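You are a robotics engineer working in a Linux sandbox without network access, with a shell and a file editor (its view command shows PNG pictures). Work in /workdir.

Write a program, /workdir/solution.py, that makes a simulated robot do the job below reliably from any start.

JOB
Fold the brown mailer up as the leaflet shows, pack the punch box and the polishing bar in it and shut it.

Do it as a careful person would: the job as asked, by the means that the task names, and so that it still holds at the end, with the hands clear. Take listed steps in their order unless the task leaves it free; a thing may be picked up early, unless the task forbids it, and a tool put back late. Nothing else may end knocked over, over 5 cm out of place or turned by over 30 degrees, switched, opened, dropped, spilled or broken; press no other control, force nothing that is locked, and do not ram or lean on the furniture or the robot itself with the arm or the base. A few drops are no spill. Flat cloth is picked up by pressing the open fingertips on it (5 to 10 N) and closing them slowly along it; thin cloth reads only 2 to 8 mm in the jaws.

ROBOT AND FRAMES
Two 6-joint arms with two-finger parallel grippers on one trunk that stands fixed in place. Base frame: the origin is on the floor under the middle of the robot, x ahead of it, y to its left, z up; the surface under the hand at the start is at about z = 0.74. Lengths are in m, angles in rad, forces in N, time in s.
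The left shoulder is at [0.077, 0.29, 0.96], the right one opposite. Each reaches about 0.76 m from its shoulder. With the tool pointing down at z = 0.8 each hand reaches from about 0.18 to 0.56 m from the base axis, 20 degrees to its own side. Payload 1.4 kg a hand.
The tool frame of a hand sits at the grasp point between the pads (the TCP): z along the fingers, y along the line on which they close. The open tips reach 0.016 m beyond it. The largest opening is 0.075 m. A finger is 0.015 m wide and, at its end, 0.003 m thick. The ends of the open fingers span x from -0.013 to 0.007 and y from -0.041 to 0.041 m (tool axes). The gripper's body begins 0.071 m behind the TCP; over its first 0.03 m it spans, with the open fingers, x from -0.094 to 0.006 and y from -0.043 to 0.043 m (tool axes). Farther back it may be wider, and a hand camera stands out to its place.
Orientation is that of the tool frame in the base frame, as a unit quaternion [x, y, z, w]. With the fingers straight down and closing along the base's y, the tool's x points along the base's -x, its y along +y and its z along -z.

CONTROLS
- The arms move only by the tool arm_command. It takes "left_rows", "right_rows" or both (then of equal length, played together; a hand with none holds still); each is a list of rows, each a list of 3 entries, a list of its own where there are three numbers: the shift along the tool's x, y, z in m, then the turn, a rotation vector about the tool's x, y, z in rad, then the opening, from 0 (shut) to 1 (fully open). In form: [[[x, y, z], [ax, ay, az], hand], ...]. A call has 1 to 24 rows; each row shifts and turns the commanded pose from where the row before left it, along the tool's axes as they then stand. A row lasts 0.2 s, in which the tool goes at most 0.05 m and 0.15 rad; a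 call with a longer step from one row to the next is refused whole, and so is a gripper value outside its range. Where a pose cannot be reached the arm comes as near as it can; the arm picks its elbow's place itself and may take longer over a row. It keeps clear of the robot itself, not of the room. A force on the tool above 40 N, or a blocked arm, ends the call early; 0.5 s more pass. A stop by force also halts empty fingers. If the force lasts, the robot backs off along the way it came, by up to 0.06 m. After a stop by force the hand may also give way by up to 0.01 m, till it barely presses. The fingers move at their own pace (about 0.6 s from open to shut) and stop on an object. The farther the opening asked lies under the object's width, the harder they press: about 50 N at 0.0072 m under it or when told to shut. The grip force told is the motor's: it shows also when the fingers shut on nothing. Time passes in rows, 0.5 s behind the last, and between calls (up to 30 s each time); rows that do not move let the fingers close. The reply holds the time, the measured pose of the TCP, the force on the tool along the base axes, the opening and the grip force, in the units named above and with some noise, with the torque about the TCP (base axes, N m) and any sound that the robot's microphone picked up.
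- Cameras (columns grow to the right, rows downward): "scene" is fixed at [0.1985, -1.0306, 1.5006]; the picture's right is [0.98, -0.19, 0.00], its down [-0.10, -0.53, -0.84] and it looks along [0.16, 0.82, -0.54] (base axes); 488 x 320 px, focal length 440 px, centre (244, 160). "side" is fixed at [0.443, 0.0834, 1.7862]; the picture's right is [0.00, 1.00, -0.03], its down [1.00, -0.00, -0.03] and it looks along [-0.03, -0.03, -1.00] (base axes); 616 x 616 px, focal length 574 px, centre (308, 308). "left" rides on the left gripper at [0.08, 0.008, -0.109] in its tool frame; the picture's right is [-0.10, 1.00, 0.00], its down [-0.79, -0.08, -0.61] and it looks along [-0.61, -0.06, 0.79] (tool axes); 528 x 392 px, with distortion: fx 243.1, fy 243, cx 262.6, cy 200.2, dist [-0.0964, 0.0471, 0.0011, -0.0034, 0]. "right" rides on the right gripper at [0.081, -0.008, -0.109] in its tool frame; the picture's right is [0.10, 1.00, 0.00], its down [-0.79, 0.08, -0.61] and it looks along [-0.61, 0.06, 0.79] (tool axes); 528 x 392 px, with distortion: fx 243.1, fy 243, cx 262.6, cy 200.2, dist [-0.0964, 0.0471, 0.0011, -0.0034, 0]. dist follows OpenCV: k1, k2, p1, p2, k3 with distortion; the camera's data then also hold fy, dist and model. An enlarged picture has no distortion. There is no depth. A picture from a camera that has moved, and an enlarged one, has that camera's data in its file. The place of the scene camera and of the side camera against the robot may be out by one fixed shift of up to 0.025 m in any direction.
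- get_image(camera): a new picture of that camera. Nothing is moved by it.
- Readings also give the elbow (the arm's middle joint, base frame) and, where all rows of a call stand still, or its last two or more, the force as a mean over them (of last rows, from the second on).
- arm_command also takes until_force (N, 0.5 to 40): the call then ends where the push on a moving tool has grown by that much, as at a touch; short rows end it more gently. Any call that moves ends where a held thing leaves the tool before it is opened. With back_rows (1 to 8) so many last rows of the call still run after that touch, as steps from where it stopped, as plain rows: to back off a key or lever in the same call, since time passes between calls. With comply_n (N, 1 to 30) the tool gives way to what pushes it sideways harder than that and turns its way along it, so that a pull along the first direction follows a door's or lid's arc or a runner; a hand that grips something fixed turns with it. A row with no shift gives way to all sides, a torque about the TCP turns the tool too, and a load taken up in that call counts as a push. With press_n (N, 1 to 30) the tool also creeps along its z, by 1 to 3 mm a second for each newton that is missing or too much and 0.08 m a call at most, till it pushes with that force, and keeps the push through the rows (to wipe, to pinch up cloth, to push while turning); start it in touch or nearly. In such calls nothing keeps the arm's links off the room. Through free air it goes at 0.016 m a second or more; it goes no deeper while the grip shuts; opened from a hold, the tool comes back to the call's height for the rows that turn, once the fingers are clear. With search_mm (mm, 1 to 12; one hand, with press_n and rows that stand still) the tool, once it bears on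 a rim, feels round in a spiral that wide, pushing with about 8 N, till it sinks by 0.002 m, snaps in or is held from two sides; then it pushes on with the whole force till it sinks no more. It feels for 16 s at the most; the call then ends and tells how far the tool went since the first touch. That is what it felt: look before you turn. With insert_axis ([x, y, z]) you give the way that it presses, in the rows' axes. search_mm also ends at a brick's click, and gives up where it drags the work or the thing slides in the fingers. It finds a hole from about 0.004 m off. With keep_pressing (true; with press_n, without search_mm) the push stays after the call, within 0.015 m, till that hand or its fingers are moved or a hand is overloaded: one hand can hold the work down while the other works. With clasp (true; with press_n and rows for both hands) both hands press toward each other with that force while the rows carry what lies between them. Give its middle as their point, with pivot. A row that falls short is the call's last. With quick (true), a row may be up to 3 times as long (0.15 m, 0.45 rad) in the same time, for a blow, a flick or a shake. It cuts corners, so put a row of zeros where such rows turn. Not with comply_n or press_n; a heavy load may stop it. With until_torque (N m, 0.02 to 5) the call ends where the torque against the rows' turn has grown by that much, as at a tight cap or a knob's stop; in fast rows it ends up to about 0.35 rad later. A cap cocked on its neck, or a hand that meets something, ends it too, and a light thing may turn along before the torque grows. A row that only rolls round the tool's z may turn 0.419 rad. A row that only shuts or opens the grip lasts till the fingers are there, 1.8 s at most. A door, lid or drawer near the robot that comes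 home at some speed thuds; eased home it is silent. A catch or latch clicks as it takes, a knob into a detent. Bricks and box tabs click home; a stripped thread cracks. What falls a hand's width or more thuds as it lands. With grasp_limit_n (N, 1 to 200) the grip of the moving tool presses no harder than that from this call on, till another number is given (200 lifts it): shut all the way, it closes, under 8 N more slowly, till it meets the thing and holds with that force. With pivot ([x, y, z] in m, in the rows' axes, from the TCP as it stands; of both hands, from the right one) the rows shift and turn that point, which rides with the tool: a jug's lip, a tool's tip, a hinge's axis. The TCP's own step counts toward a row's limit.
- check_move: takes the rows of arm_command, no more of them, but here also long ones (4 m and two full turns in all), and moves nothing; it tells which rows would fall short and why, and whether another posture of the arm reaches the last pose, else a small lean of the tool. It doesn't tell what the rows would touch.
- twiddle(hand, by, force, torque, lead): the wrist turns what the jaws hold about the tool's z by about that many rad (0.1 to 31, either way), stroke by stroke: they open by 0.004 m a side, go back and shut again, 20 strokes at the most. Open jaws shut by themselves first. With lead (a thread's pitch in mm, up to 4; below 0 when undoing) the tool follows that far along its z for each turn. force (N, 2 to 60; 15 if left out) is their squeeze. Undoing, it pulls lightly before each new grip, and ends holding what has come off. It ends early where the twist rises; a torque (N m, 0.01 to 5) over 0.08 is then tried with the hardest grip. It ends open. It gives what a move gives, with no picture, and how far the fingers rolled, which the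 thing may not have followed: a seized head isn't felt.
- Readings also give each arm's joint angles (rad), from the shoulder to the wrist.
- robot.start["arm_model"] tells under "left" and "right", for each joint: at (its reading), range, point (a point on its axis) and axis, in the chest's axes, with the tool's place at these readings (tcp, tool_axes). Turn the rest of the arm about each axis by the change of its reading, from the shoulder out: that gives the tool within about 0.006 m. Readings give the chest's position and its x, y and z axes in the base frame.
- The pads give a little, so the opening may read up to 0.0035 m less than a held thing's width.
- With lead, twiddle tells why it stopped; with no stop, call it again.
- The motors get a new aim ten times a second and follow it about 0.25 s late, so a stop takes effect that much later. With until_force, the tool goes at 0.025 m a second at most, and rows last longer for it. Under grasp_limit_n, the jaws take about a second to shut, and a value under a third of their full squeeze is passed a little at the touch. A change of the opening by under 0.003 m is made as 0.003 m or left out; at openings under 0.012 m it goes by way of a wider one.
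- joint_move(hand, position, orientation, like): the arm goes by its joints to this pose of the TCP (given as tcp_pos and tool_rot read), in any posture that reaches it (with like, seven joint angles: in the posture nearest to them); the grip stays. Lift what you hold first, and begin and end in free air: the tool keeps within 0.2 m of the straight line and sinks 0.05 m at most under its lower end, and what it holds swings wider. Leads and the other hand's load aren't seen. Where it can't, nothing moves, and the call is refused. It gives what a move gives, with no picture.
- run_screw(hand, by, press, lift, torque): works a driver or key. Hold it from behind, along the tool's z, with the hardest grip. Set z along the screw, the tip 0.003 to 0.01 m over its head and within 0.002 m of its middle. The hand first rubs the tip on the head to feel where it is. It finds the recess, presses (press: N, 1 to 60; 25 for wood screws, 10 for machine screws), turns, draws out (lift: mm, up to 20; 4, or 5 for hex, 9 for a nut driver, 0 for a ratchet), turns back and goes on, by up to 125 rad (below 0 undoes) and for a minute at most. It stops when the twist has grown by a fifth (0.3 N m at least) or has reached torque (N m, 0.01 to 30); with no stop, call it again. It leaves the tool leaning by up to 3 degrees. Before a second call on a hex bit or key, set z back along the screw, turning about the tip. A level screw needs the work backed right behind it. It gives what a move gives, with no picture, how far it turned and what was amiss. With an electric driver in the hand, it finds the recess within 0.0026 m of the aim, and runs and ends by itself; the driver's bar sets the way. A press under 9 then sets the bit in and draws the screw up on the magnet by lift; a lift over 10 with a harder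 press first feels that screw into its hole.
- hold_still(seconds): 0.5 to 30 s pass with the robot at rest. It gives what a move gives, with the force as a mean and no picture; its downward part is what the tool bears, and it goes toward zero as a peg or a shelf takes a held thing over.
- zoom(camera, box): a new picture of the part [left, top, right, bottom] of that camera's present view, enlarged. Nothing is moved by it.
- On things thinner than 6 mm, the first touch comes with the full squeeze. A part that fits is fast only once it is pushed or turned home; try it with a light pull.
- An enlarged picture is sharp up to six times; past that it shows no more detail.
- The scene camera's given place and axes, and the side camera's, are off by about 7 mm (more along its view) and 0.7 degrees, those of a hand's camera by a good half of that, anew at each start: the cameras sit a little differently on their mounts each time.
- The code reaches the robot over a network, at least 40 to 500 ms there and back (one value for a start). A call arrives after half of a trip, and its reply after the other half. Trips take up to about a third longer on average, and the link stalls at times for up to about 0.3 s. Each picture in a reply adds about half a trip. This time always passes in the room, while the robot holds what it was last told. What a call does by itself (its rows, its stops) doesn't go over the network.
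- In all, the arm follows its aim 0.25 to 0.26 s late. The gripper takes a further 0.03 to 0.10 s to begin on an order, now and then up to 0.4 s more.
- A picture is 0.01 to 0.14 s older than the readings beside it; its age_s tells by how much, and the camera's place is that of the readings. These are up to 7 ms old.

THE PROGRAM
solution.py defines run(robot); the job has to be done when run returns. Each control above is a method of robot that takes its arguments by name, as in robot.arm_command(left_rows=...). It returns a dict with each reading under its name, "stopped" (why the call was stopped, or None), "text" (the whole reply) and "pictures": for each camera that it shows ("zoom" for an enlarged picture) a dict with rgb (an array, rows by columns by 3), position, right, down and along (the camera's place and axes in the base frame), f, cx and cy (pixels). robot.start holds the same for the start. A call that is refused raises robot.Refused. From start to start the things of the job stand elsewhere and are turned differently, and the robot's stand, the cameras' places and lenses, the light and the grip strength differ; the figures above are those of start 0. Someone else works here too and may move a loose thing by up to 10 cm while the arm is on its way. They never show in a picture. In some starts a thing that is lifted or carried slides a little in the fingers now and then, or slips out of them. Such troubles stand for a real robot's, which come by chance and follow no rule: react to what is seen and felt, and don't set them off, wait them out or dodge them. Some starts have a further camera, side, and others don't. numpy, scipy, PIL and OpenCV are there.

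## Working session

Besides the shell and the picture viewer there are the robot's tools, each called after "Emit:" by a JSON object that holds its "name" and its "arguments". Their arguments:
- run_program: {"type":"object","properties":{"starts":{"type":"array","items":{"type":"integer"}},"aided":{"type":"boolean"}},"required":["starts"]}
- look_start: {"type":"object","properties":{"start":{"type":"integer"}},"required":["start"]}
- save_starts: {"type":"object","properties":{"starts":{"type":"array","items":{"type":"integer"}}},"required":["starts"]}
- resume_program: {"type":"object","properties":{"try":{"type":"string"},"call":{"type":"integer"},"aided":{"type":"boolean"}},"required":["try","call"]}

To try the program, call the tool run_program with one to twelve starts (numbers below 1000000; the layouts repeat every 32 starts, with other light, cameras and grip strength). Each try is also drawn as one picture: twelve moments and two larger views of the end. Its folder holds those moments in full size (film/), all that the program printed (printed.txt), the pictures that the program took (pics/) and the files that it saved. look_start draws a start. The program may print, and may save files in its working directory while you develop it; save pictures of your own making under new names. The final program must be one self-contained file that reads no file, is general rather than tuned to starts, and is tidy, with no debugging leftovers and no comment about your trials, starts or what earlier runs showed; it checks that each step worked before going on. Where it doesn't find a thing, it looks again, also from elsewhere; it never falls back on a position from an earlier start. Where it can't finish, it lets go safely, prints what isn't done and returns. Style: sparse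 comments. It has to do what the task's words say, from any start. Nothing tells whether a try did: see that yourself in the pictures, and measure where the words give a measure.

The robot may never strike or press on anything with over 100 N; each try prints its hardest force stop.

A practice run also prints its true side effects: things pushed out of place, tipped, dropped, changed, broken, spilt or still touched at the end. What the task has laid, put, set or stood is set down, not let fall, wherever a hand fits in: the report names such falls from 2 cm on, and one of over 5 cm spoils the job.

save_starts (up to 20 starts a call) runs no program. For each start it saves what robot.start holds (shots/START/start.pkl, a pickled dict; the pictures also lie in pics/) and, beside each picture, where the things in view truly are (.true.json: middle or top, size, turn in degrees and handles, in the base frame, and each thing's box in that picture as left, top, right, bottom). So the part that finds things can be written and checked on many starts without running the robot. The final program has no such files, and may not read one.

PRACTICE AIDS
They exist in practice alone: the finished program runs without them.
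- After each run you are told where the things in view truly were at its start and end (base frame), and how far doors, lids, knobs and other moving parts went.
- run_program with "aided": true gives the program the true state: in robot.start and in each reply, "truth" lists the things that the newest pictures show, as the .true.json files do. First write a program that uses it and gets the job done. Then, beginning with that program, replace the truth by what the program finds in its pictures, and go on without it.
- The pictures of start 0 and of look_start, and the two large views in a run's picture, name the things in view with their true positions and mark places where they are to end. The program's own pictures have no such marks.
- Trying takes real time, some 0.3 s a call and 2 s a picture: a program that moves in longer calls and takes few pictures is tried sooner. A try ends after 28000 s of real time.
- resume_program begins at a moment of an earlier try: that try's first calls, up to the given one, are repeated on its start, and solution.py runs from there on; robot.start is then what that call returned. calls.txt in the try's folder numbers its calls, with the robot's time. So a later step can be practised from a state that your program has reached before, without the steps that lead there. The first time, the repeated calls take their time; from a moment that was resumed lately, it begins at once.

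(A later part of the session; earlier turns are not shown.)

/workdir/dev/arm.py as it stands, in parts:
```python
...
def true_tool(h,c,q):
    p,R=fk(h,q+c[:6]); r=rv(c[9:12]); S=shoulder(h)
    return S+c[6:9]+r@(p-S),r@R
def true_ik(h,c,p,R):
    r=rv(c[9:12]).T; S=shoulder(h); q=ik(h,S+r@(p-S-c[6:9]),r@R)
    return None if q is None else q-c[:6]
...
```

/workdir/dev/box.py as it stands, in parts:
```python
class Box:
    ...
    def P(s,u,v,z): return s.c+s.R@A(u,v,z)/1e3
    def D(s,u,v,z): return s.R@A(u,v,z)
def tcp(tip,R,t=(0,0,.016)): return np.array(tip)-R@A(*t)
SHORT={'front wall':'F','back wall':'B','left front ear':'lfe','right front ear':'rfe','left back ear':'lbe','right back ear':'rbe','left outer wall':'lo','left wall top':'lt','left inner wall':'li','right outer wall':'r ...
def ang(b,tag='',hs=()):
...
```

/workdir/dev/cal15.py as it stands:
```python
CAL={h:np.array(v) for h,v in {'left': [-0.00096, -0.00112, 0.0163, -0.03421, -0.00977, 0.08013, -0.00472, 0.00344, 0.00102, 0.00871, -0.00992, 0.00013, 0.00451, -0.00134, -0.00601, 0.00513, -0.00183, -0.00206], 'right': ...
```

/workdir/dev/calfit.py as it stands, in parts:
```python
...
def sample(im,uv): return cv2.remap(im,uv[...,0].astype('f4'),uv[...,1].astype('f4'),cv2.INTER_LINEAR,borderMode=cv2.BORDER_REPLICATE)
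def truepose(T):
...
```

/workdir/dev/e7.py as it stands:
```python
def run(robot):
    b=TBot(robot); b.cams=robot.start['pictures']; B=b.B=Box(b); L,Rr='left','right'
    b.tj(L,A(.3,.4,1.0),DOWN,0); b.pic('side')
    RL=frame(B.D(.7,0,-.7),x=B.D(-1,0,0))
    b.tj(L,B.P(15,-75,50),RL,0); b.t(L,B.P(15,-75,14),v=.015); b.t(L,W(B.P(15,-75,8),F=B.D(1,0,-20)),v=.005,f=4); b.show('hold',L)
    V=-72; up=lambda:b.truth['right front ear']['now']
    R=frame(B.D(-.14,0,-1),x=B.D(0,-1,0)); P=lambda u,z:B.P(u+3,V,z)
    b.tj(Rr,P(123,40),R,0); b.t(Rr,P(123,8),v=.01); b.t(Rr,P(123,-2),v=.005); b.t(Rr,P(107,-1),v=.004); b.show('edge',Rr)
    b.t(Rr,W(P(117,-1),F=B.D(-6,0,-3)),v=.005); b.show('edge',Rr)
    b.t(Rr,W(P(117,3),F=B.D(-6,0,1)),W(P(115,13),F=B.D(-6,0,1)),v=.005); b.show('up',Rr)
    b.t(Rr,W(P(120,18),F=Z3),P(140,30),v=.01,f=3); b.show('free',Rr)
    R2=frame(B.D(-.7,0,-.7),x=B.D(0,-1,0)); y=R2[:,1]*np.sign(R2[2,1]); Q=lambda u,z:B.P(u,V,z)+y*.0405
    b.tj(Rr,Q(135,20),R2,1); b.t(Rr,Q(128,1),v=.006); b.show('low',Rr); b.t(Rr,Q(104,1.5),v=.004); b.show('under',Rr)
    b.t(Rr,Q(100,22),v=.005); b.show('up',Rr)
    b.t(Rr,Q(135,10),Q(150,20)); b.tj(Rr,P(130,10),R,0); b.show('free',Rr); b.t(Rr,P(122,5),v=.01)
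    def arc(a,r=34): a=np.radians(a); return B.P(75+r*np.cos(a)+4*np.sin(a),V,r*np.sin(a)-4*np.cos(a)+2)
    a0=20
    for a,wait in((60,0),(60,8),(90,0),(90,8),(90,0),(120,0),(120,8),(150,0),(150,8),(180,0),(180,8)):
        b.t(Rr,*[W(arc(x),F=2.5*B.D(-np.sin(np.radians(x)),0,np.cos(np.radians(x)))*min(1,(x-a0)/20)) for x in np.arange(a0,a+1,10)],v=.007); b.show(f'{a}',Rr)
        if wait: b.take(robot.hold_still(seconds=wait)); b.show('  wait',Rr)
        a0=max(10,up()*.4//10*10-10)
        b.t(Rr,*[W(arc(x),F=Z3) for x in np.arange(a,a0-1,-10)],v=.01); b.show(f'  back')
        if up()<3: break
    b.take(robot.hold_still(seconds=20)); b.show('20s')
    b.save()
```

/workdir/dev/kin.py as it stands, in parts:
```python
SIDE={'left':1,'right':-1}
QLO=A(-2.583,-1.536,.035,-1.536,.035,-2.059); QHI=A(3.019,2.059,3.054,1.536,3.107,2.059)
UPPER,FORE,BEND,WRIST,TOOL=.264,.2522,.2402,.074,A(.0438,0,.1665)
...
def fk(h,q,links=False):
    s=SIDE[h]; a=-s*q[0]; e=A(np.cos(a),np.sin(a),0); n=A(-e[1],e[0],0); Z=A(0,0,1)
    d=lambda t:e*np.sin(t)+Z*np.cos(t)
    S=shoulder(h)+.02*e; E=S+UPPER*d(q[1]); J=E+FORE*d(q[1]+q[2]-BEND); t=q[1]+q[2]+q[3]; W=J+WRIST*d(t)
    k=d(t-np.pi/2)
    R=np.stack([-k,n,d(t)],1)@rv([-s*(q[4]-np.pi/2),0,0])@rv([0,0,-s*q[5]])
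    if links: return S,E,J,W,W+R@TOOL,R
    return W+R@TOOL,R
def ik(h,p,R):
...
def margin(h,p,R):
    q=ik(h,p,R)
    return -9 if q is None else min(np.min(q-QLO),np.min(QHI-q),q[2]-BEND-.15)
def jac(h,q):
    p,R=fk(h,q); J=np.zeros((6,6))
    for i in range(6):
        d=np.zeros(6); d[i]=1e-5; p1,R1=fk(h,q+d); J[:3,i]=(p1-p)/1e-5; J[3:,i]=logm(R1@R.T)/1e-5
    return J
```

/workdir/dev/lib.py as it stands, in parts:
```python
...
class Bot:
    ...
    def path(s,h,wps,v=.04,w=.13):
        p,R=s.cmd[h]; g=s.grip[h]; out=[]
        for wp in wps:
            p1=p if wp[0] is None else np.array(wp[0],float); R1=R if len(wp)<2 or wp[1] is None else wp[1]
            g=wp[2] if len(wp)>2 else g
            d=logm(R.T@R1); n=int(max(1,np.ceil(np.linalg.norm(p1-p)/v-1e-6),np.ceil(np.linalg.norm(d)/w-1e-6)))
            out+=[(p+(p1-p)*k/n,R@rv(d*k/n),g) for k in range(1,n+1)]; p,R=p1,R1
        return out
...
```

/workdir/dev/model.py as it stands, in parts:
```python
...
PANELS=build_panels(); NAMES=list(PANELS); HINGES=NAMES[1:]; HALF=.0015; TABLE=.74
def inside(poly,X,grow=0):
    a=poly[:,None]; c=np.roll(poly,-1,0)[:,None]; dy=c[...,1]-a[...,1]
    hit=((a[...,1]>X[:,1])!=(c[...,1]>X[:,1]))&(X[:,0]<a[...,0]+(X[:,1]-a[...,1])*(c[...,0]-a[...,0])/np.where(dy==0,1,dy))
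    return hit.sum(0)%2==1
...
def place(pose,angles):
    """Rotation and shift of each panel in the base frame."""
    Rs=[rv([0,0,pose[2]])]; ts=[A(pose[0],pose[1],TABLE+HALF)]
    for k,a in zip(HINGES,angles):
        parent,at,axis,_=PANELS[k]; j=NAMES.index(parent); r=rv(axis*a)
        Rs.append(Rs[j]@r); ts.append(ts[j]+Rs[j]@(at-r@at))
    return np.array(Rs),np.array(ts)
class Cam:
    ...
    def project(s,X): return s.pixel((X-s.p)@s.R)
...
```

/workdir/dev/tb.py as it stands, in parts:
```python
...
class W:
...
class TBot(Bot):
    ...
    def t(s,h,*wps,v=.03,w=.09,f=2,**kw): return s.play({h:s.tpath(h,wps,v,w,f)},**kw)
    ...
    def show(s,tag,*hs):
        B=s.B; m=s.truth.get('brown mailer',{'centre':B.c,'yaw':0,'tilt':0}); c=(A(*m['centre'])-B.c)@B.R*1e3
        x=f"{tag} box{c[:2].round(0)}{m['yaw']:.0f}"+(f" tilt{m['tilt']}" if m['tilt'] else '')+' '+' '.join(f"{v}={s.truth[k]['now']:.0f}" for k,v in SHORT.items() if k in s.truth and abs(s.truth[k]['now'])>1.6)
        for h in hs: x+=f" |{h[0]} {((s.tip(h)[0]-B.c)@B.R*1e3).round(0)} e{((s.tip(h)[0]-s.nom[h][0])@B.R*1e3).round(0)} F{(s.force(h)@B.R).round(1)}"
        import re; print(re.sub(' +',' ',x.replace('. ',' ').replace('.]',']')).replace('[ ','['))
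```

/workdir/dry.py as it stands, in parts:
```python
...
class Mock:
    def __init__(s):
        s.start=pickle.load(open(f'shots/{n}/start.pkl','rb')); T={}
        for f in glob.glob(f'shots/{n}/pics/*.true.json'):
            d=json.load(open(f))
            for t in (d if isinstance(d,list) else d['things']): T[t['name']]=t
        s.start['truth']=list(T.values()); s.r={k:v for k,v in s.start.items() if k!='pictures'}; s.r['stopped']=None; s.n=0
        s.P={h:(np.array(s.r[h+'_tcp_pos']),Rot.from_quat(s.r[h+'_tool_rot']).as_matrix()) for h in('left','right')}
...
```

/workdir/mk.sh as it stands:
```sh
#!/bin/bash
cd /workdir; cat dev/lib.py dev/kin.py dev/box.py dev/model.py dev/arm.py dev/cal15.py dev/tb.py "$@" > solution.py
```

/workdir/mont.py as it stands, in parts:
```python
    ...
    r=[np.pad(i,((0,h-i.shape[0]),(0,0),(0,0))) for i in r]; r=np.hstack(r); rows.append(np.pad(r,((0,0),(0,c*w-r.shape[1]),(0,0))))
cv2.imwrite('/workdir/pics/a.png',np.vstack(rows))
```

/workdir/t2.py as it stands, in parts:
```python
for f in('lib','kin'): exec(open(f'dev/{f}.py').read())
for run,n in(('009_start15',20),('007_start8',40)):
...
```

Emit:
{"name": "run_program", "arguments": {"starts": [15], "aided": true}}

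```text
start 15: the program ran to its end; ended at 56 s after 22 calls; force stops 0; side effects: mailer front is still touched; mailer right front ear is still touched; picture: runs/022_start15/film.png
truly, at the start (base frame, m): brown mailer middle [0.432, 0.01, 0.741], turned -82.0 degrees; punch box middle [0.43, 0.319, 0.748], turned -140.0 degrees; brown mailer inside top [0.436, 0.011, 0.743], turned -82.0 degrees; polishing bar middle [0.533, -0.288, 0.748], turned -51.0 degrees; brown mailer left front ear middle [0.343, 0.093, 0.741], turned to -0.0 degrees (shut 90.0, open 0.0); brown mailer left outer wall middle [0.416, 0.117, 0.741], turned to -0.0 degrees (shut 90.0, open 0.0); brown mailer left wall top middle [0.411, 0.149, 0.741], turned to -0.0 degrees (shut 90.0, open 0.0); brown mailer left inner wall middle [0.407, 0.181, 0.741], turned to -0.0 degrees (shut 90.0, open 0.0); brown mailer front wall middle [0.356, -0.001, 0.741], turned to 0.0 degrees (shut 90.0, open 0.0); brown mailer left back ear middle [0.493, 0.116, 0.741], turned to 0.0 degrees (shut 90.0, open 0.0); brown mailer right front ear middle [0.372, -0.096, 0.741], turned to -0.0 degrees (shut 90.0, open 0.0); brown mailer back wall middle [0.509, 0.021, 0.741], turned to -0.0 degrees (shut 90.0, open 0.0); brown mailer right outer wall middle [0.448, -0.097, 0.741], turned to -0.0 degrees (shut 90.0, open 0.0); brown mailer left lid wing middle [0.57, 0.12, 0.741], turned to 0.0 degrees (shut 90.0, open 0.0); brown mailer right wall top middle [0.453, -0.129, 0.741], turned to -0.0 degrees (shut 90.0, open 0.0); brown mailer right back ear middle [0.521, -0.073, 0.741], turned to 0.0 degrees (shut 90.0, open 0.0)
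truly, at the end (base frame, m): brown mailer middle [0.432, 0.01, 0.742], turned -82.0 degrees; punch box middle [0.43, 0.319, 0.748], turned -140.0 degrees; brown mailer inside top [0.436, 0.01, 0.743], turned -82.0 degrees; polishing bar middle [0.533, -0.288, 0.748], turned -51.0 degrees; brown mailer front wall middle [0.356, -0.001, 0.741], turned to 0.0 degrees (shut 90.0, open 0.0); brown mailer right front ear middle [0.372, -0.096, 0.742], turned to 0.7 degrees (shut 90.0, open 0.0); brown mailer right outer wall middle [0.448, -0.097, 0.742], turned to 0.0 degrees (shut 90.0, open 0.0); brown mailer right wall top middle [0.453, -0.129, 0.742], turned to -0.0 degrees (shut 90.0, open 0.0); brown mailer left front ear middle [0.344, 0.093, 0.741], turned to 0.0 degrees (shut 90.0, open 0.0); brown mailer right inner wall middle [0.458, -0.161, 0.742], turned to -0.0 degrees (shut 90.0, open 0.0); brown mailer left outer wall middle [0.416, 0.117, 0.742], turned to 0.0 degrees (shut 90.0, open 0.0); brown mailer right back ear middle [0.521, -0.073, 0.742], turned to -0.0 degrees (shut 90.0, open 0.0); brown mailer back wall middle [0.509, 0.021, 0.742], turned to -0.0 degrees (shut 90.0, open 0.0); brown mailer left wall top middle [0.411, 0.149, 0.742], turned to -0.0 degrees (shut 90.0, open 0.0); brown mailer left back ear middle [0.493, 0.115, 0.742], turned to -0.0 degrees (shut 90.0, open 0.0); brown mailer left inner wall middle [0.407, 0.181, 0.742], turned to -0.0 degrees (shut 90.0, open 0.0)
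truly, parts that move: brown mailer left front ear turns from 90 (shut) to 0 (open) degrees: -0 at the start, -0 to -0 on the way, 0 at the end; brown mailer left outer wall turns from 90 (shut) to 0 (open) degrees: -0 at the start, -0 to -0 on the way, 0 at the end; brown mailer left wall top turns from 90 (shut) to 0 (open) degrees: -0 at the start, -0 to -0 on the way, -0 at the end; brown mailer left inner wall turns from 90 (shut) to 0 (open) degrees: -0 at the start, -0 to -0 on the way, -0 at the end; brown mailer front wall turns from 90 (shut) to 0 (open) degrees: 0 at the start, 0 to 0 on the way, 0 at the end; brown mailer left back ear turns from 90 (shut) to 0 (open) degrees: 0 at the start, 0 to 0 on the way, -0 at the end; brown mailer right front ear turns from 90 (shut) to 0 (open) degrees: -0 at the start, -0 to 16.8 on the way, 0.7 at the end; brown mailer back wall turns from 90 (shut) to 0 (open) degrees: -0 at the start, -0 to -0 on the way, -0 at the end
hold box[0 0]-82 |l [6 -85 2] e[-9 -10 -6] F[2.5 0.1 -20.5]
edge box[0 0]-82 |r [118 -73 2] e[8 -1 3] F[-1.9 -0.3 -2.7]
edge box[0 0]-82 |r [117 -72 1] e[-3 -0 2] F[-5.8 0.3 -3.1]
up box[0 0]-82 rfe=17 |r [114 -72 15] e[-4 0 2] F[-5.5 0.3 1.7]
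free box[0 0]-82 |r [142 -74 29] e[-1 -2 -1] F[0.3 0.1 1.1]
low box[0 0]-82 |r [99 -74 32] e[-1 -2 2] F[-0.9 -0 -1 ]
under box[0 0]-82 |r [88 -72 30] e[12 0 -1] F[-6.1 0.7 -3.2]
up box[0 0]-82 rfe=3 |r [73 -72 49] e[2 -0 -2] F[-0.2 -0.1 1.4]
free box[0 0]-82 rfe=3 |r [133 -72 10] e[-0 -0 0] F[0.4 -0.1 1.5]
60 box[0 0]-82 rfe=3 |r [84 -69 34] e[-12 3 4] F[-0 -0 1.5]
 back box[0 0]-82 
20s box[0 0]-82
```

```bash
cd /workdir
python3 - <<'E'
s=open('/workdir/dev/e7.py').read()
a=s.index("    b.t(Rr,W(P(117,-1)"); c=s.index("    def arc")
s=s[:a]+"""    b.t(Rr,W(P(117,-1),F=B.D(-9,0,-3)),v=.005); b.show('edge',Rr)
    def E(a,N,T): a=np.radians(a); c,s=np.cos(a),np.sin(a); return W(P(75+42.5*c,42.5*s-1),F=B.D(-N*c-T*s,0,-N*s+T*c))
    for aa in((3,10,17),(24,31),(38,45),(52,60)):
        b.t(Rr,*[E(a,9 if a<50 else 7,min(2.3,a*.14)) for a in aa],v=.005); b.show(f'up {aa}',Rr)
    b.t(Rr,E(50,5,0),E(40,3,0),E(35,0,0),P(130,25),v=.01,f=3); b.show('free',Rr); b.t(Rr,P(122,5),v=.01)
"""+s[c:]
s=s.replace("W(B.P(15,-75,8),F=B.D(1,0,-20))","W(B.P(15,-75,8),F=B.D(3,0,-22))")
open('/workdir/dev/e7.py','w').write(s)
E
./mk.sh dev/e7.py; python3 dry.py 2>&1 | tail -20
```

```text
dry ok 17 calls 33 s
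```

Emit:
{"name": "run_program", "arguments": {"starts": [15], "aided": true}}

```text
start 15: the program ran to its end; ended at 150 s after 44 calls; force stops 0; side effects: mailer front is still touched; picture: runs/023_start15/film.png
truly, at the start (base frame, m): brown mailer middle [0.432, 0.01, 0.741], turned -82.0 degrees; punch box middle [0.43, 0.319, 0.748], turned -140.0 degrees; brown mailer inside top [0.436, 0.011, 0.743], turned -82.0 degrees; polishing bar middle [0.533, -0.288, 0.748], turned -51.0 degrees; brown mailer left front ear middle [0.343, 0.093, 0.741], turned to -0.0 degrees (shut 90.0, open 0.0); brown mailer left outer wall middle [0.416, 0.117, 0.741], turned to -0.0 degrees (shut 90.0, open 0.0); brown mailer left wall top middle [0.411, 0.149, 0.741], turned to -0.0 degrees (shut 90.0, open 0.0); brown mailer left inner wall middle [0.407, 0.181, 0.741], turned to -0.0 degrees (shut 90.0, open 0.0); brown mailer front wall middle [0.356, -0.001, 0.741], turned to 0.0 degrees (shut 90.0, open 0.0); brown mailer left back ear middle [0.493, 0.116, 0.741], turned to 0.0 degrees (shut 90.0, open 0.0); brown mailer right front ear middle [0.372, -0.096, 0.741], turned to -0.0 degrees (shut 90.0, open 0.0); brown mailer back wall middle [0.509, 0.021, 0.741], turned to -0.0 degrees (shut 90.0, open 0.0); brown mailer right outer wall middle [0.448, -0.097, 0.741], turned to -0.0 degrees (shut 90.0, open 0.0); brown mailer left lid wing middle [0.57, 0.12, 0.741], turned to 0.0 degrees (shut 90.0, open 0.0); brown mailer right wall top middle [0.453, -0.129, 0.741], turned to -0.0 degrees (shut 90.0, open 0.0); brown mailer right back ear middle [0.521, -0.073, 0.741], turned to 0.0 degrees (shut 90.0, open 0.0)
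truly, at the end (base frame, m): brown mailer middle [0.432, 0.01, 0.742], turned -82.0 degrees; punch box middle [0.43, 0.319, 0.748], turned -140.0 degrees; brown mailer inside top [0.436, 0.01, 0.743], turned -82.0 degrees; polishing bar middle [0.533, -0.288, 0.748], turned -51.0 degrees; brown mailer front wall middle [0.356, -0.002, 0.741], turned to 0.0 degrees (shut 90.0, open 0.0); brown mailer right front ear middle [0.368, -0.071, 0.762], turned to 103.2 degrees (shut 90.0, open 0.0); brown mailer right outer wall middle [0.448, -0.097, 0.742], turned to 0.0 degrees (shut 90.0, open 0.0); brown mailer right wall top middle [0.453, -0.13, 0.742], turned to -0.0 degrees (shut 90.0, open 0.0); brown mailer left front ear middle [0.344, 0.093, 0.742], turned to 0.0 degrees (shut 90.0, open 0.0); brown mailer right inner wall middle [0.458, -0.161, 0.742], turned to -0.0 degrees (shut 90.0, open 0.0); brown mailer left outer wall middle [0.416, 0.116, 0.742], turned to 0.0 degrees (shut 90.0, open 0.0); brown mailer right back ear middle [0.521, -0.074, 0.742], turned to -0.0 degrees (shut 90.0, open 0.0); brown mailer back wall middle [0.509, 0.021, 0.742], turned to -0.0 degrees (shut 90.0, open 0.0); brown mailer left wall top middle [0.412, 0.149, 0.742], turned to -0.0 degrees (shut 90.0, open 0.0); brown mailer left back ear middle [0.493, 0.115, 0.742], turned to -0.0 degrees (shut 90.0, open 0.0); brown mailer left inner wall middle [0.407, 0.181, 0.742], turned to -0.0 degrees (shut 90.0, open 0.0)
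truly, parts that move: brown mailer left front ear turns from 90 (shut) to 0 (open) degrees: -0 at the start, -0 to -0 on the way, 0 at the end; brown mailer left outer wall turns from 90 (shut) to 0 (open) degrees: -0 at the start, -0 to -0 on the way, 0 at the end; brown mailer left wall top turns from 90 (shut) to 0 (open) degrees: -0 at the start, -0 to -0 on the way, -0 at the end; brown mailer left inner wall turns from 90 (shut) to 0 (open) degrees: -0 at the start, -0 to -0 on the way, -0 at the end; brown mailer front wall turns from 90 (shut) to 0 (open) degrees: 0 at the start, 0 to 0 on the way, 0 at the end; brown mailer left back ear turns from 90 (shut) to 0 (open) degrees: 0 at the start, 0 to 0 on the way, -0 at the end; brown mailer right front ear turns from 90 (shut) to 0 (open) degrees: -0 at the start, -0 to 172 on the way, 103.2 at the end; brown mailer back wall turns from 90 (shut) to 0 (open) degrees: -0 at the start, -0 to -0 on the way, -0 at the end
hold box[0 0]-82 |l [7 -84 1] e[-8 -9 -7] F[3.9 0 -21.8]
edge box[0 0]-82 |r [118 -73 1] e[8 -1 2] F[-2.1 -0.2 -2.4]
edge box[0 0]-82 |r [116 -72 2] e[-4 -0 3] F[-8.7 0.2 -2.8]
up (3, 10, 17) box[0 0]-82 rfe=12 |r [114 -72 11] e[-4 -0 -0] F[-8.2 0.1 1.3]
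up (24, 31) box[0 0]-82 rfe=21 |r [113 -72 17] e[-2 -0 -4] F[-8.2 -0.1 0.5]
up (38, 45) box[0 0]-82 rfe=33 |r [109 -72 25] e[1 -0 -4] F[-7.8 -0.2 -1.6]
up (52, 60) box[0 0]-82 rfe=43 |r [105 -72 32] e[5 0 -4] F[-6 -0.2 -2.4]
free box[0 0]-82 rfe=18 |r [135 -72 24] e[2 -0 -1] F[-0.3 0.1 1.1]
60 box[0 0]-82 rfe=62 |r [95 -70 35] e[-0 2 6] F[-3.1 0.1 0.1]
 back box[0 0]-82 rfe=12
60 box[0 0]-82 rfe=65 |r [94 -71 36] e[-1 1 6] F[-2.5 0.1 -0.3]
 wait box[0 0]-82 rfe=66 |r [93 -71 36] e[-3 1 6] F[-2.4 0.1 -0.4]
 back box[0 0]-82 rfe=15
90 box[0 0]-82 rfe=95 |r [73 -71 39] e[-6 1 3] F[-1.6 -0.3 -0.2]
 back box[0 0]-82 rfe=36
90 box[0 0]-82 rfe=98 |r [71 -70 39] e[-8 2 3] F[-1.2 0 -0.9]
 wait box[0 0]-82 rfe=99 |r [70 -70 39] e[-9 2 3] F[-1.2 -0 -0.8]
 back box[0 0]-82 rfe=57
90 box[0 0]-82 rfe=101 |r [68 -69 41] e[-11 3 5] F[-1.1 -0.1 -1.1]
 back box[0 0]-82 rfe=58
120 box[0 0]-82 rfe=124 |r [55 -70 35] e[-7 2 1] F[-1 -0.2 -2 ]
 back box[0 0]-82 rfe=64
120 box[0 0]-82 rfe=124 |r [54 -70 35] e[-8 2 2] F[-0.9 -0 -2.4]
 wait box[0 0]-82 rfe=125 |r [53 -70 35] e[-8 2 2] F[-0.9 -0 -2.4]
 back box[0 0]-82 rfe=74
150 box[0 0]-82 rfe=130 |r [52 -69 30] e[4 3 7] F[-2.7 0.1 -8 ]
 back box[0 0]-82 rfe=75
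150 box[0 0]-82 rfe=130 |r [52 -69 30] e[4 3 7] F[-2.7 0 -7.8]
 wait box[0 0]-82 rfe=131 |r [52 -69 29] e[4 3 7] F[-2.8 0 -7.6]
 back box[0 0]-82 rfe=77
180 box[0 0]-82 rfe=172 |r [47 -69 7] e[6 3 1] F[-1.6 -0.1 -4.8]
 back box[0 0]-82 rfe=92
180 box[0 0]-82 rfe=172 |r [48 -69 7] e[7 3 1] F[-1.5 -0.2 -5 ]
 wait box[0 0]-82 rfe=172 |r [48 -69 7] e[7 3 1] F[-1.5 -0.2 -5.1]
 back box[0 0]-82 rfe=103
20s box[0 0]-82 rfe=103
```

```bash
cd /workdir
cat > t3.py <<'E'
for f in('lib','kin','model'): exec(open(f'dev/{f}.py').read())
ims=[]
for n in range(32):
    d=pickle.load(open(f'shots/{n}/start.pkl','rb')); c=Cam(d['pictures']['side'])
    x,y=np.meshgrid(np.linspace(.95,.05,180),np.linspace(.5,-.5,200),indexing='ij')
    uv=c.project(np.stack([x,y,x*0+.74],-1)).astype('f4'); im=cv2.remap(cv2.blur(c.rgb,(2,2)),uv[...,0],uv[...,1],cv2.INTER_LINEAR)[...,::-1].copy()
    for xx in(.2,.3,.4,.5): cv2.circle(im,(100,int((.95-xx)*200)),1,(0,0,255),-1)
    cv2.putText(im,str(n),(2,14),0,.5,(0,0,255),2); ims.append(im)
cv2.imwrite('pics/a.png',np.vstack([np.hstack(ims[i:i+8]) for i in range(0,32,8)]))
E
python3 t3.py
```

```text
(no output)
```

View /workdir/pics/a.png

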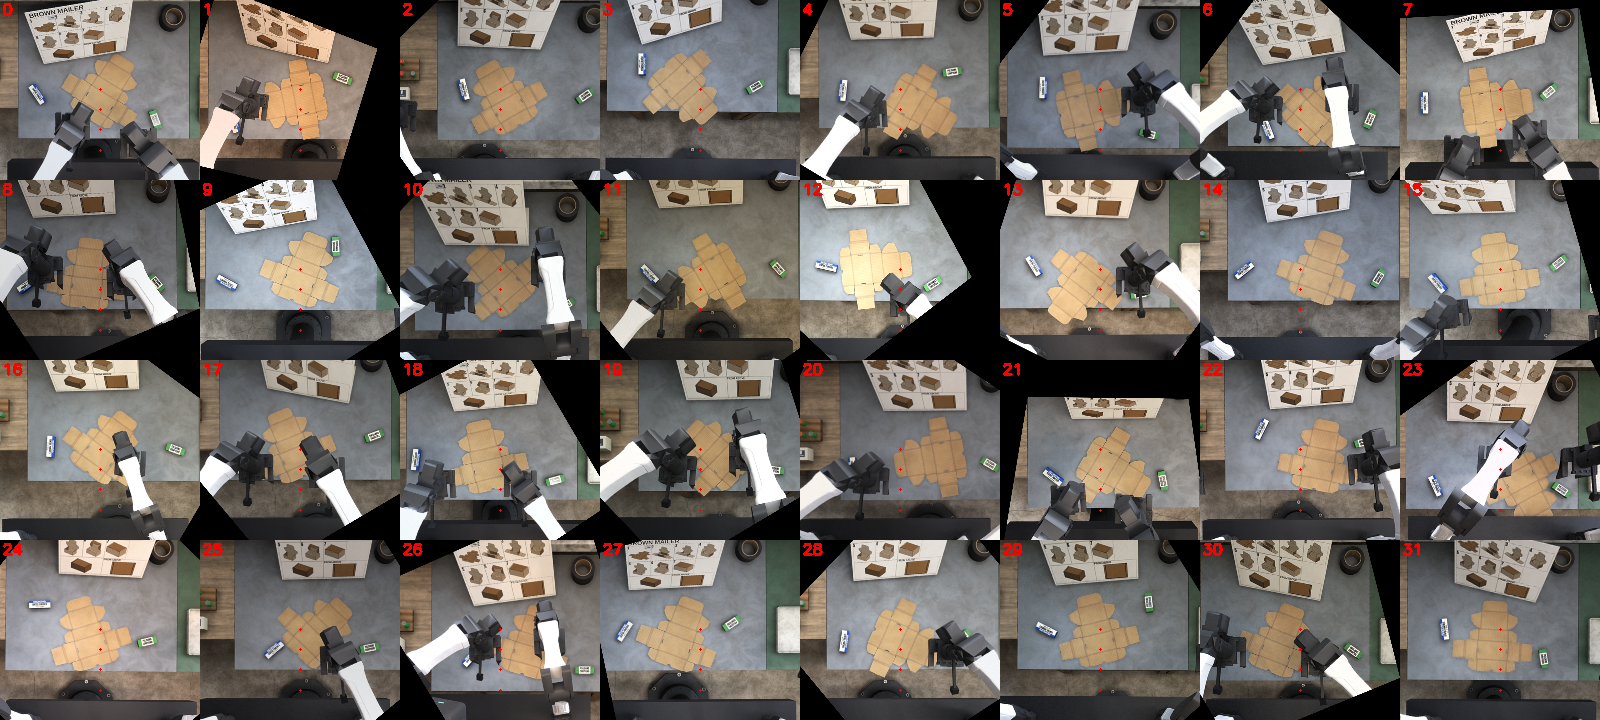

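```bash
cd /workdir
cat > t3.py <<'E'
exec(open('dev/calfit.py').read().split("if __name__")[0])
import glob
for n in range(32):
    d=pickle.load(open(f'shots/{n}/start.pkl','rb')); T=[]
    for f in glob.glob(f'shots/{n}/pics/*.true.json'):
        j=json.load(open(f)); T+=j if isinstance(j,list) else j['things']
    pose=truepose(T); o=[]
    for cam in('side','scene'):
        c=Cam(d['pictures'][cam]); Rs,ts=place(pose,np.zeros(16))
        x,y=np.meshgrid(np.arange(.15,.85,.002),np.arange(-.4,.4,.002),indexing='ij'); X=np.stack([x,y,x*0+.74],-1)
        im=sample(c.rgb,c.project(X)).astype('f4'); Y=np.clip((im[...,0]-im[...,2])/(im.sum(2)+30),0,.2)
        L=(X.reshape(-1,3)-ts[0])@Rs[0]; m=np.any([inside(PANELS[k][3],L[:,:2]) for k in NAMES],0).reshape(x.shape).astype('f4')
        k=m-cv2.GaussianBlur(m,(0,0),4); r=cv2.matchTemplate(np.pad(Y,20,mode='edge'),k,cv2.TM_CCORR); i,j=np.unravel_index(r.argmax(),r.shape)
        g=np.median(np.abs(im[2:]-im[:-2]).sum(2)[:,60:-60],1); e=x[1:-1,0][:160][g[:160].argmax()]-(i-20)*.002
        o.append((round(e,3),(i-20)*2,(j-20)*2))
    print(n,pose[:2].round(2),round(np.degrees(pose[2])),o[0][0],o[1][0],end=' | ' if n%3<2 else '\n')
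E
python3 t3.py
```

```text
0 [0.44 0.01] -121 0.25 0.254 | 1 [ 0.45 -0.02] 11 0.252 0.252 | 2 [ 0.41 -0.04] -61 0.252 0.254
3 [0.55 0.11] 133 0.402 0.4 | 4 [ 0.43 -0.05] 149 0.16 0.296 | 5 [0.39 0.1 ] -166 0.2 0.152
6 [ 0.35 -0.05] -134 0.2 0.198 | 7 [0.41 0.09] -171 0.252 0.254 | 8 [0.41 0.07] -97 0.302 0.164
9 [ 0.44 -0.01] -111 0.302 0.304 | 10 [ 0.41 -0.04] -49 0.2 0.2 | 11 [ 0.49 -0.1 ] 30 0.154 0.354
12 [0.51 0.19] -173 0.162 0.348 | 13 [0.44 0.07] 52 0.304 0.308 | 14 [ 0.45 -0.08] -110 0.352 0.35
15 [0.43 0.01] -81 0.302 0.302 | 16 [0.47 0.01] -126 0.35 0.352 | 17 [0.46 0.03] -68 0.162 0.168
18 [0.4  0.05] -77 0.25 0.25 | 19 [ 0.45 -0.12] -43 0.3 0.3 | 20 [ 0.47 -0.21] 10 0.252 0.252
21 [ 0.42 -0.01] 149 0.202 0.204 | 22 [ 0.41 -0.1 ] -102 0.3 0.302 | 23 [ 0.35 -0.11] 118 0.164 0.154
24 [0.43 0.04] -73 0.302 0.302 | 25 [ 0.45 -0.07] -134 0.304 0.302 | 26 [ 0.39 -0.12] -106 0.202 0.2
27 [0.42 0.11] -111 0.154 0.304 | 28 [0.46 0.03] 156 0.302 0.154 | 29 [0.43 0.  ] -76 0.3 0.304
30 [0.4  0.13] -111 0.254 0.254 | 31 [0.4  0.04] -93 0.252 0.25 | 
```

```bash
cd /workdir
mkdir -p old && mv dev/e[1-7].py old/ && cp dev/lib.py dev/tb.py dev/box.py old/ && cat > dev/base.py <<'E'
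import json, pickle, time, re, numpy as np, cv2
from scipy.spatial.transform import Rotation as Rot
np.set_printoptions(precision=4,suppress=True,linewidth=200)
A=lambda *v: np.array(v,float)
def rv(v): return Rot.from_rotvec(v).as_matrix()
def logm(R): return Rot.from_matrix(R).as_rotvec()
def unit(v): v=np.asarray(v,float); return v/np.linalg.norm(v)
DOWN=np.diag([-1.,1,-1]); Z3=np.zeros(3); UP=A(0,0,1)
def Rz(d): return rv([0,0,np.radians(d)])
def Rx(d): return rv([np.radians(d),0,0])
def Ry(d): return rv([0,np.radians(d),0])
sin=lambda d:np.sin(np.radians(d)); cos=lambda d:np.cos(np.radians(d))
E
cat > dev/rig.py <<'E'
TIP=A(0,0,.016); KP=A(80,80,80,10,10,10); FRIC=A(.3,.55,.55,.06,.05,.05); L,R_='left','right'; OTHER={L:R_,R_:L}
class W:
    def __init__(s,p=None,R=None,g=None,F=None,a=None): s.p,s.R,s.g,s.F,s.a=p,R,g,F,a
def corner(R,n,g=0):
    """From the middle of the fingertips to their corner that lies farthest against the normal n."""
    m=R.T@n; soft=lambda x:np.clip(x/.08,-1,1)
    return R@A(.0015-.0055*soft(m[0]),-(g*.0375+.003)*soft(m[1]),0)
class Rig:
    def __init__(s,robot):
        s.robot=robot; s.log=[]; s.cmd={}; s.nom={}; s.slack={}; s.truth={}; s.hint={}; s.r=robot.start
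        for h in SIDE: s.sync(h)
        s.grip={h:min(1,s.r[h+'_opening']/.075) for h in SIDE}; s.n=0
        for k,v in RESUME.get(round(s.r['time'],1),{}).items(): setattr(s,k,v)
        s.take(robot.start,0)
    def take(s,r,n=1):
        if 'left_tcp_pos' in r: s.r=r
        s.n+=n; s.truth={**s.truth,**{t['name'].replace('brown mailer ',''):t for t in r.get('truth',[])}}
        s.log.append(dict(state=dict(cmd=dict(s.cmd),nom=dict(s.nom),slack=dict(s.slack),grip=dict(s.grip),truth=s.truth,n=s.n),r={k:v for k,v in s.r.items() if k not in('pictures','text')},pics=r.get('pictures'),truth=r.get('truth')))
        if r.get('sound') or 'click' in r.get('text',''): print('SOUND',r.get('sound'),[x for x in r['text'].split('\n') if 'click' in x or 'sound' in x][:2])
        return r
    def pose(s,h): return np.array(s.r[h+'_tcp_pos']),Rot.from_quat(s.r[h+'_tool_rot']).as_matrix()
    def sync(s,h): s.cmd[h]=s.pose(h); s.nom[h]=(*s.tip(h),Z3); s.slack[h]=np.zeros(6)
    def q_of(s,h,tip,R):
        q=true_ik(h,CAL[h],tip-R@TIP,R)
        if q is None: raise RuntimeError(f'no ik {h} {tip}')
        return q
    def at(s,h,q):
        p,R=true_tool(h,CAL[h],q); return p+R@TIP,R
    def tip(s,h): return s.at(h,ik(h,*s.pose(h)))
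    def Jt(s,h,q):
        J=jac(h,q); return J[:3]+np.cross(J[3:].T,fk(h,q)[1]@TIP).T
    def rows(s,h,pts):
        out=[]; q0=s.q_of(h,*s.nom[h][:2])
        for p,R,g,F,a in pts:
            q=s.q_of(h,p,R); s.slack[h]=np.clip(s.slack[h]+(q-q0)/.004,-1,1); q0=q
            qc=q+(s.Jt(h,q).T@F+.8*FRIC*s.slack[h])/KP
            if np.any(qc<QLO) or np.any(qc>QHI) or qc[2]<BEND+.1: raise RuntimeError(f'limit {h} {qc.round(2)} {p}')
            out.append((*fk(h,qc),g,a)); s.nom[h]=(p,R,F)
        return out
    def line(s,h,*wps,v=.03,w=.09,f=3):
        p,R,F=s.nom[h]; g=s.grip[h]; out=[]
        for wp in wps:
            if not isinstance(wp,W): wp=W(wp)
            p1=p if wp.p is None else wp.p; R1=R if wp.R is None else wp.R; F1=F if wp.F is None else np.array(wp.F,float); g=g if wp.g is None else wp.g
            d=logm(R.T@R1); n=int(np.ceil(max(1,np.linalg.norm(p1-p)/v,np.linalg.norm(d)/w,np.linalg.norm(F1-F)/f)-1e-6))
            out+=[(p+(p1-p)*k/n,R@rv(d*k/n),g,F+(F1-F)*k/n,wp.a if k==n else None) for k in range(1,n+1)]; p,R,F=p1,R1,F1
        s.grip[h]=g; return s.rows(h,out)
    def swing(s,h,tip,R,g=None):
        q0=s.q_of(h,*s.nom[h][:2]); q1=s.q_of(h,tip,R); n=max(1,int(np.abs(q1-q0).max()/.115)); s.grip[h]=g=s.grip[h] if g is None else g
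        while True:
            P=[s.at(h,q0+(q1-q0)*k/n) for k in range(n+1)]
            if all(np.linalg.norm(a[0]-c[0])<.036 and np.linalg.norm(logm(a[1].T@c[1]))<.115 for a,c in zip(P,P[1:])): return s.rows(h,[(*x,g,Z3,None) for x in P[1:]])
            n+=1
    def play(s,**paths):
        n=max(len(v) for v in paths.values()); paths={h:v+[v[-1]]*(n-len(v)) for h,v in paths.items()}
        for i in range(0,n,24):
            a={}; s.hint=[[v[k][3] for v in paths.values()] for k in range(i,min(n,i+24))]
            for h,v in paths.items():
                p,R=s.cmd[h]; rows=[]
                for p1,R1,g,_ in v[i:i+24]:
                    rows.append([(R.T@(p1-p)).tolist(),logm(R.T@R1).tolist(),float(g)]); p,R=p1,R1
                a[h+'_rows']=rows; s.cmd[h]=(p,R)
            r=s.take(s.robot.arm_command(**a))
            if r['stopped']:
                for h in SIDE: s.sync(h)
                raise RuntimeError('STOP '+r['stopped'])
        return r
    def go(s,h,*wps,**kw): return s.play(**{h:s.line(h,*wps,**kw)})
    def run(s,h,rows): return s.play(**{h:rows})
    def wait(s,t): s.take(s.robot.hold_still(seconds=t))
    def pic(s,cam): return s.take(s.robot.get_image(camera=cam))['pictures'][cam]
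    def zoom_at(s,c,name,P,half):
        u,v=c.project(P); k=c.f[0]*half/np.linalg.norm(P-c.p); Wd,H=c.size; kx=k*Wd/H
        return s.take(s.robot.zoom(camera=name,box=[int(max(0,u-kx)),int(max(0,v-k)),int(min(Wd,u+kx)),int(min(H,v+k))]))['pictures']['zoom']
    def force(s,h):
        q=ik(h,*s.pose(h)); tau=KP*(ik(h,*s.cmd[h])-q)
        return np.linalg.lstsq(s.Jt(h,q).T/FRIC[:,None],tau/FRIC,rcond=None)[0]
    def save(s): pickle.dump(s.log,open('log.pkl','wb'))
E
cat > dev/aid.py <<'E'
LONG={'front':'front wall','back':'back wall','lid':'lid','tuck':'tuck flap'}
for n_,w_ in(('L','left'),('R','right')): LONG.update({k+n_:w_+' '+v for k,v in dict(fear='front ear',bear='back ear',outer='outer wall',top='wall top',inner='inner wall',wing='lid wing').items()})
class Box:
    def __init__(s,b):
        t=b.truth['brown mailer']; s.c=A(*t['centre'][:2],.74); s.yaw=t['yaw']; s.R=Rz(s.yaw); s.u,s.v,s.z=s.R.T; s.tilt=t['tilt']
        s.a={k:b.truth[v]['now'] if v in b.truth else 0 for k,v in LONG.items()}
    def P(s,u,v,z): return s.c+s.R@A(u,v,z)/1e3
    def D(s,u,v,z): return s.R@A(u,v,z)
    def tool(s,h,az,lean,roll=0):
        m=-SIDE[h]; return Rz(s.yaw+90+m*az)@Ry(-lean)@DOWN@Rz(m*roll)
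def show(b,B,tag,*hs):
    N=Box(b); x=f"#{b.n} {tag} box{((N.c-B.c)@B.R*1e3)[:2].round(0)}{N.yaw:.0f}"+(f" tilt{N.tilt}" if N.tilt else '')
    last=getattr(b,'shown',{}); x+=' '+' '.join(f"{k}={v:.0f}" for k,v in N.a.items() if abs(v-last.get(k,0))>1.5); b.shown={k:v if abs(v-last.get(k,0))>1.5 else last.get(k,0) for k,v in N.a.items()}
    for h in hs: x+=f" |{h[0]} {((b.tip(h)[0]-B.c)@B.R*1e3).round(0)} e{((b.tip(h)[0]-b.nom[h][0])@B.R*1e3).round(0)} F{(b.force(h)@B.R).round(1)}"
    print(re.sub(' +',' ',x.replace('. ',' ').replace('.]',']')).replace('[ ','['))
def run(robot):
    b=Rig(robot)
    try: main(b)
    except RuntimeError as e:
        if DRY: raise
        print('ERR',e)
    finally: b.save()
DRY=False
E
cat > mk.sh <<'E'
#!/bin/bash
# mk.sh [-r run call] files...
cd /workdir; RES="RESUME={}"
if [ "$1" = -r ]; then RES=$(python3 - "$2" "$3" <<'P'
import sys,glob,pickle
L=pickle.load(open(glob.glob(f'runs/{sys.argv[1]}*/log.pkl')[0],'rb')); e=[e for e in L if e['state']['n']==int(sys.argv[2])][-1]
pickle.dump(e,open('resume.pkl','wb'))
print(f"class _R(dict):\n    def get(s,k,d): return pickle.loads({pickle.dumps(e['state'])!r})\nRESUME=_R()")
P
); shift 3; else rm -f resume.pkl; fi
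(cat dev/base.py dev/kin.py dev/model.py dev/arm.py dev/cal15.py; echo "$RES"; cat dev/rig.py dev/aid.py "$@") > solution.py
E
cat > dry.py <<'E'
"""Kinematic dry run of solution.py with clearances: dry.py [start] [dx]"""
import sys,os,pickle,json,glob,io,contextlib,numpy as np
from scipy.spatial import cKDTree
n=sys.argv[1] if len(sys.argv)>1 else '15'
G={}; exec(compile(open('solution.py').read(),'solution.py','exec'),G); globals().update({k:G[k] for k in('rv','Rot','A','ik','fk','margin','PANELS','NAMES','HINGES','place','inside','LONG','SIDE','true_tool','CAL')})
G['DRY']=True; G['KP']=G['KP']*1e6
if len(sys.argv)>2: G['EDGE']=float(sys.argv[2])
def shell(x,y,z,d=9):
    g=np.stack(np.meshgrid(*[np.linspace(a,b,max(2,int((b-a)/d)+1)) for a,b in(x,y,z)],indexing='ij'),-1)
    m=np.ones(g.shape[:3],bool); m[1:-1,1:-1,1:-1]=False; return g[m]
FIN=[]
for z in np.arange(16,-59,-3.):
    x0=np.interp(-z,(-16,10,30,45,50),(-4,-27,-44,-69,-90)); t=np.interp(-z,(-16,10,30,48),(3,6,13.5,20))
    for x in np.linspace(x0,7,int((7-x0)/5)+2): FIN+=[(x,0,z),(x,t*(1 if x>-30 else .6),z)]
FIN=np.array(FIN)
RIGID=np.vstack([shell((-94,7),(-42,42),(-101,-60)),[(-43+30*np.cos(a),30*np.sin(a),z) for a in np.arange(0,6.28,.35) for z in range(-200,-100,10)],shell((0,70),(-10,10),(-128,-116)),shell((66,106),(-26,26),(-138,-106))])
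def cloud(h,p,R,o):
    q=ik(h,p,R); pt,Rt=true_tool(h,CAL[h],q); f=FIN+[0,o*500,0]; X=np.vstack([f,f*[1,-1,1],RIGID])/1e3
    S,E,J,W,_,_=fk(h,q,True); d=pt-p
    arm=np.array([a+(c-a)*t+d for a,c in((W,J),(J,E)) for t in np.linspace(0,1,8)])
    return pt+X@Rt.T,X[:,2],arm
def panel_dist(X,Rs,ts):
    out={}
    for i,k in enumerate(NAMES):
        Y=(X-ts[i])@Rs[i]; poly=PANELS[k][3]; Y=Y[(np.abs(Y[:,2])<.012)&(Y[:,:2]>poly.min(0)-.01).all(1)&(Y[:,:2]<poly.max(0)+.01).all(1)]
        if not len(Y): continue
        a=poly[:,None]; e=np.roll(poly,-1,0)[:,None]-a; t=np.clip(((Y[:,:2]-a)*e).sum(2)/(e*e).sum(2),0,1)
        d=np.where(inside(poly,Y[:,:2]),0,np.linalg.norm(Y[:,:2]-a-t[...,None]*e,axis=2).min(0))
        out[k]=(np.hypot(d,np.maximum(np.abs(Y[:,2])-.0015,0))).min()
    return out
class Mock:
    def __init__(s):
        s.start=pickle.load(open(f'shots/{n}/start.pkl','rb')); T={}
        for f in glob.glob(f'shots/{n}/pics/*.true.json'):
            d=json.load(open(f))
            for t in (d if isinstance(d,list) else d['things']): T[t['name']]=t
        if os.path.exists('resume.pkl'):
            e=pickle.load(open('resume.pkl','rb')); s.start.update(e['r']); T={t['name']:t for t in e['state']['truth'].values()}
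            for h,(p,R,F) in e['state']['nom'].items(): pass
        for k,v in LONG.items(): T.setdefault('brown mailer '+v,{'name':'brown mailer '+v,'now':0})
        s.T=T; s.start['truth']=list(T.values()); s.r={k:v for k,v in s.start.items() if k!='pictures'}; s.r['stopped']=None; s.n=0
    def hint(s,a):
        for k,v in (a or {}).items():
            if k=='pose': s.T['brown mailer'].update(centre=[v[0],v[1],.741],yaw=v[2])
            else: s.T['brown mailer '+LONG[k]]['now']=v
    def arm_command(s,left_rows=None,right_rows=None,**kw):
        b=sys._getframe(1).f_locals['s']; s.n+=1; bad={}
        if not hasattr(s,'P'): s.P={h:(b.log[0]['state']['cmd'][h]) for h in SIDE}
        def note(k,d,lim):
            if d<lim: bad[k]=min(bad.get(k,9),d)
        for i in range(len(left_rows or right_rows)):
            for a in b.hint[i]: s.hint(a)
            for h,rows in(('left',left_rows),('right',right_rows)):
                if not rows: continue
                d,w,g=rows[i]; p,R=s.P[h]; assert np.linalg.norm(d)<=.05 and np.linalg.norm(w)<=.15,(d,w)
                s.P[h]=p,R=p+R@d,R@rv(w); s.r[h+'_tcp_pos']=p.tolist(); s.r[h+'_tool_rot']=Rot.from_matrix(R).as_quat().tolist(); s.r[h+'_opening']=g*.075
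                note(h[0]+' joint(mrad)',margin(h,p,R),.08)
            C={h:cloud(h,*s.P[h],s.r[h+'_opening']) for h in SIDE}; (a,_,aa),(c,_,ca)=C.values()
            note('HANDS',min(cKDTree(a).query(c,distance_upper_bound=.03)[0].min(),cKDTree(np.vstack([a,aa])).query(ca)[0].min()-.045,cKDTree(aa).query(c)[0].min()-.045,cKDTree(aa).query(ca)[0].min()-.09),.015)
            m=s.T['brown mailer']; Rs,ts=place((*m['centre'][:2],np.radians(m['yaw'])),np.radians([s.T['brown mailer '+LONG[k]]['now'] for k in HINGES]))
            for h,(X,z,arm) in C.items():
                on=X[(z<-.012)&(X[:,0]>G.get('EDGE',0)-.005)]
                if len(on): note(h[0]+' table',on[:,2].min()-.74,.008)
                for k,d in panel_dist(X[z<-.02],Rs,ts).items(): note(h[0]+' BODY-'+k,d,.005)
                for k,d in panel_dist(X[(z>=-.02)&(z<.005)],Rs,ts).items(): note(h[0]+' fin-'+k,d,.0006)
            s.r['time']+=.2
        s.r['time']+=.7
        if bad: print(f'call {s.n} {line()}:',', '.join(f'{k} {v*1e3:.0f}' for k,v in bad.items()),file=sys.stderr)
        return dict(s.r)
    def get_image(s,camera): return dict(s.r,pictures={camera:s.start['pictures'][camera]})
    def zoom(s,camera,box): return dict(s.r,pictures={'zoom':s.start['pictures'][camera]})
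    def hold_still(s,seconds): s.r['time']+=seconds; return dict(s.r)
OFF=open('solution.py').read().split('DRY=False\n')[0].count('\n')+1
def line():
    f=sys._getframe(); o=[]
    while f:
        if f.f_code.co_filename=='solution.py' and f.f_lineno>OFF: o.append(f'{f.f_code.co_name}:{f.f_lineno-OFF}')
        f=f.f_back
    return '<'.join(o[:2])
G['Rig'].save=lambda s:None
m=Mock()
try:
    with contextlib.redirect_stdout(io.StringIO()): G['run'](m)
    print('dry ok',m.n,'calls',round(m.r['time']),'s')
except RuntimeError as e:
    import traceback; print('FAIL',e,[f'{f.name}:{f.lineno-OFF}' for f in traceback.extract_tb(e.__traceback__) if f.filename=='solution.py' and f.lineno>OFF])
E
```

```text
(no output)
```

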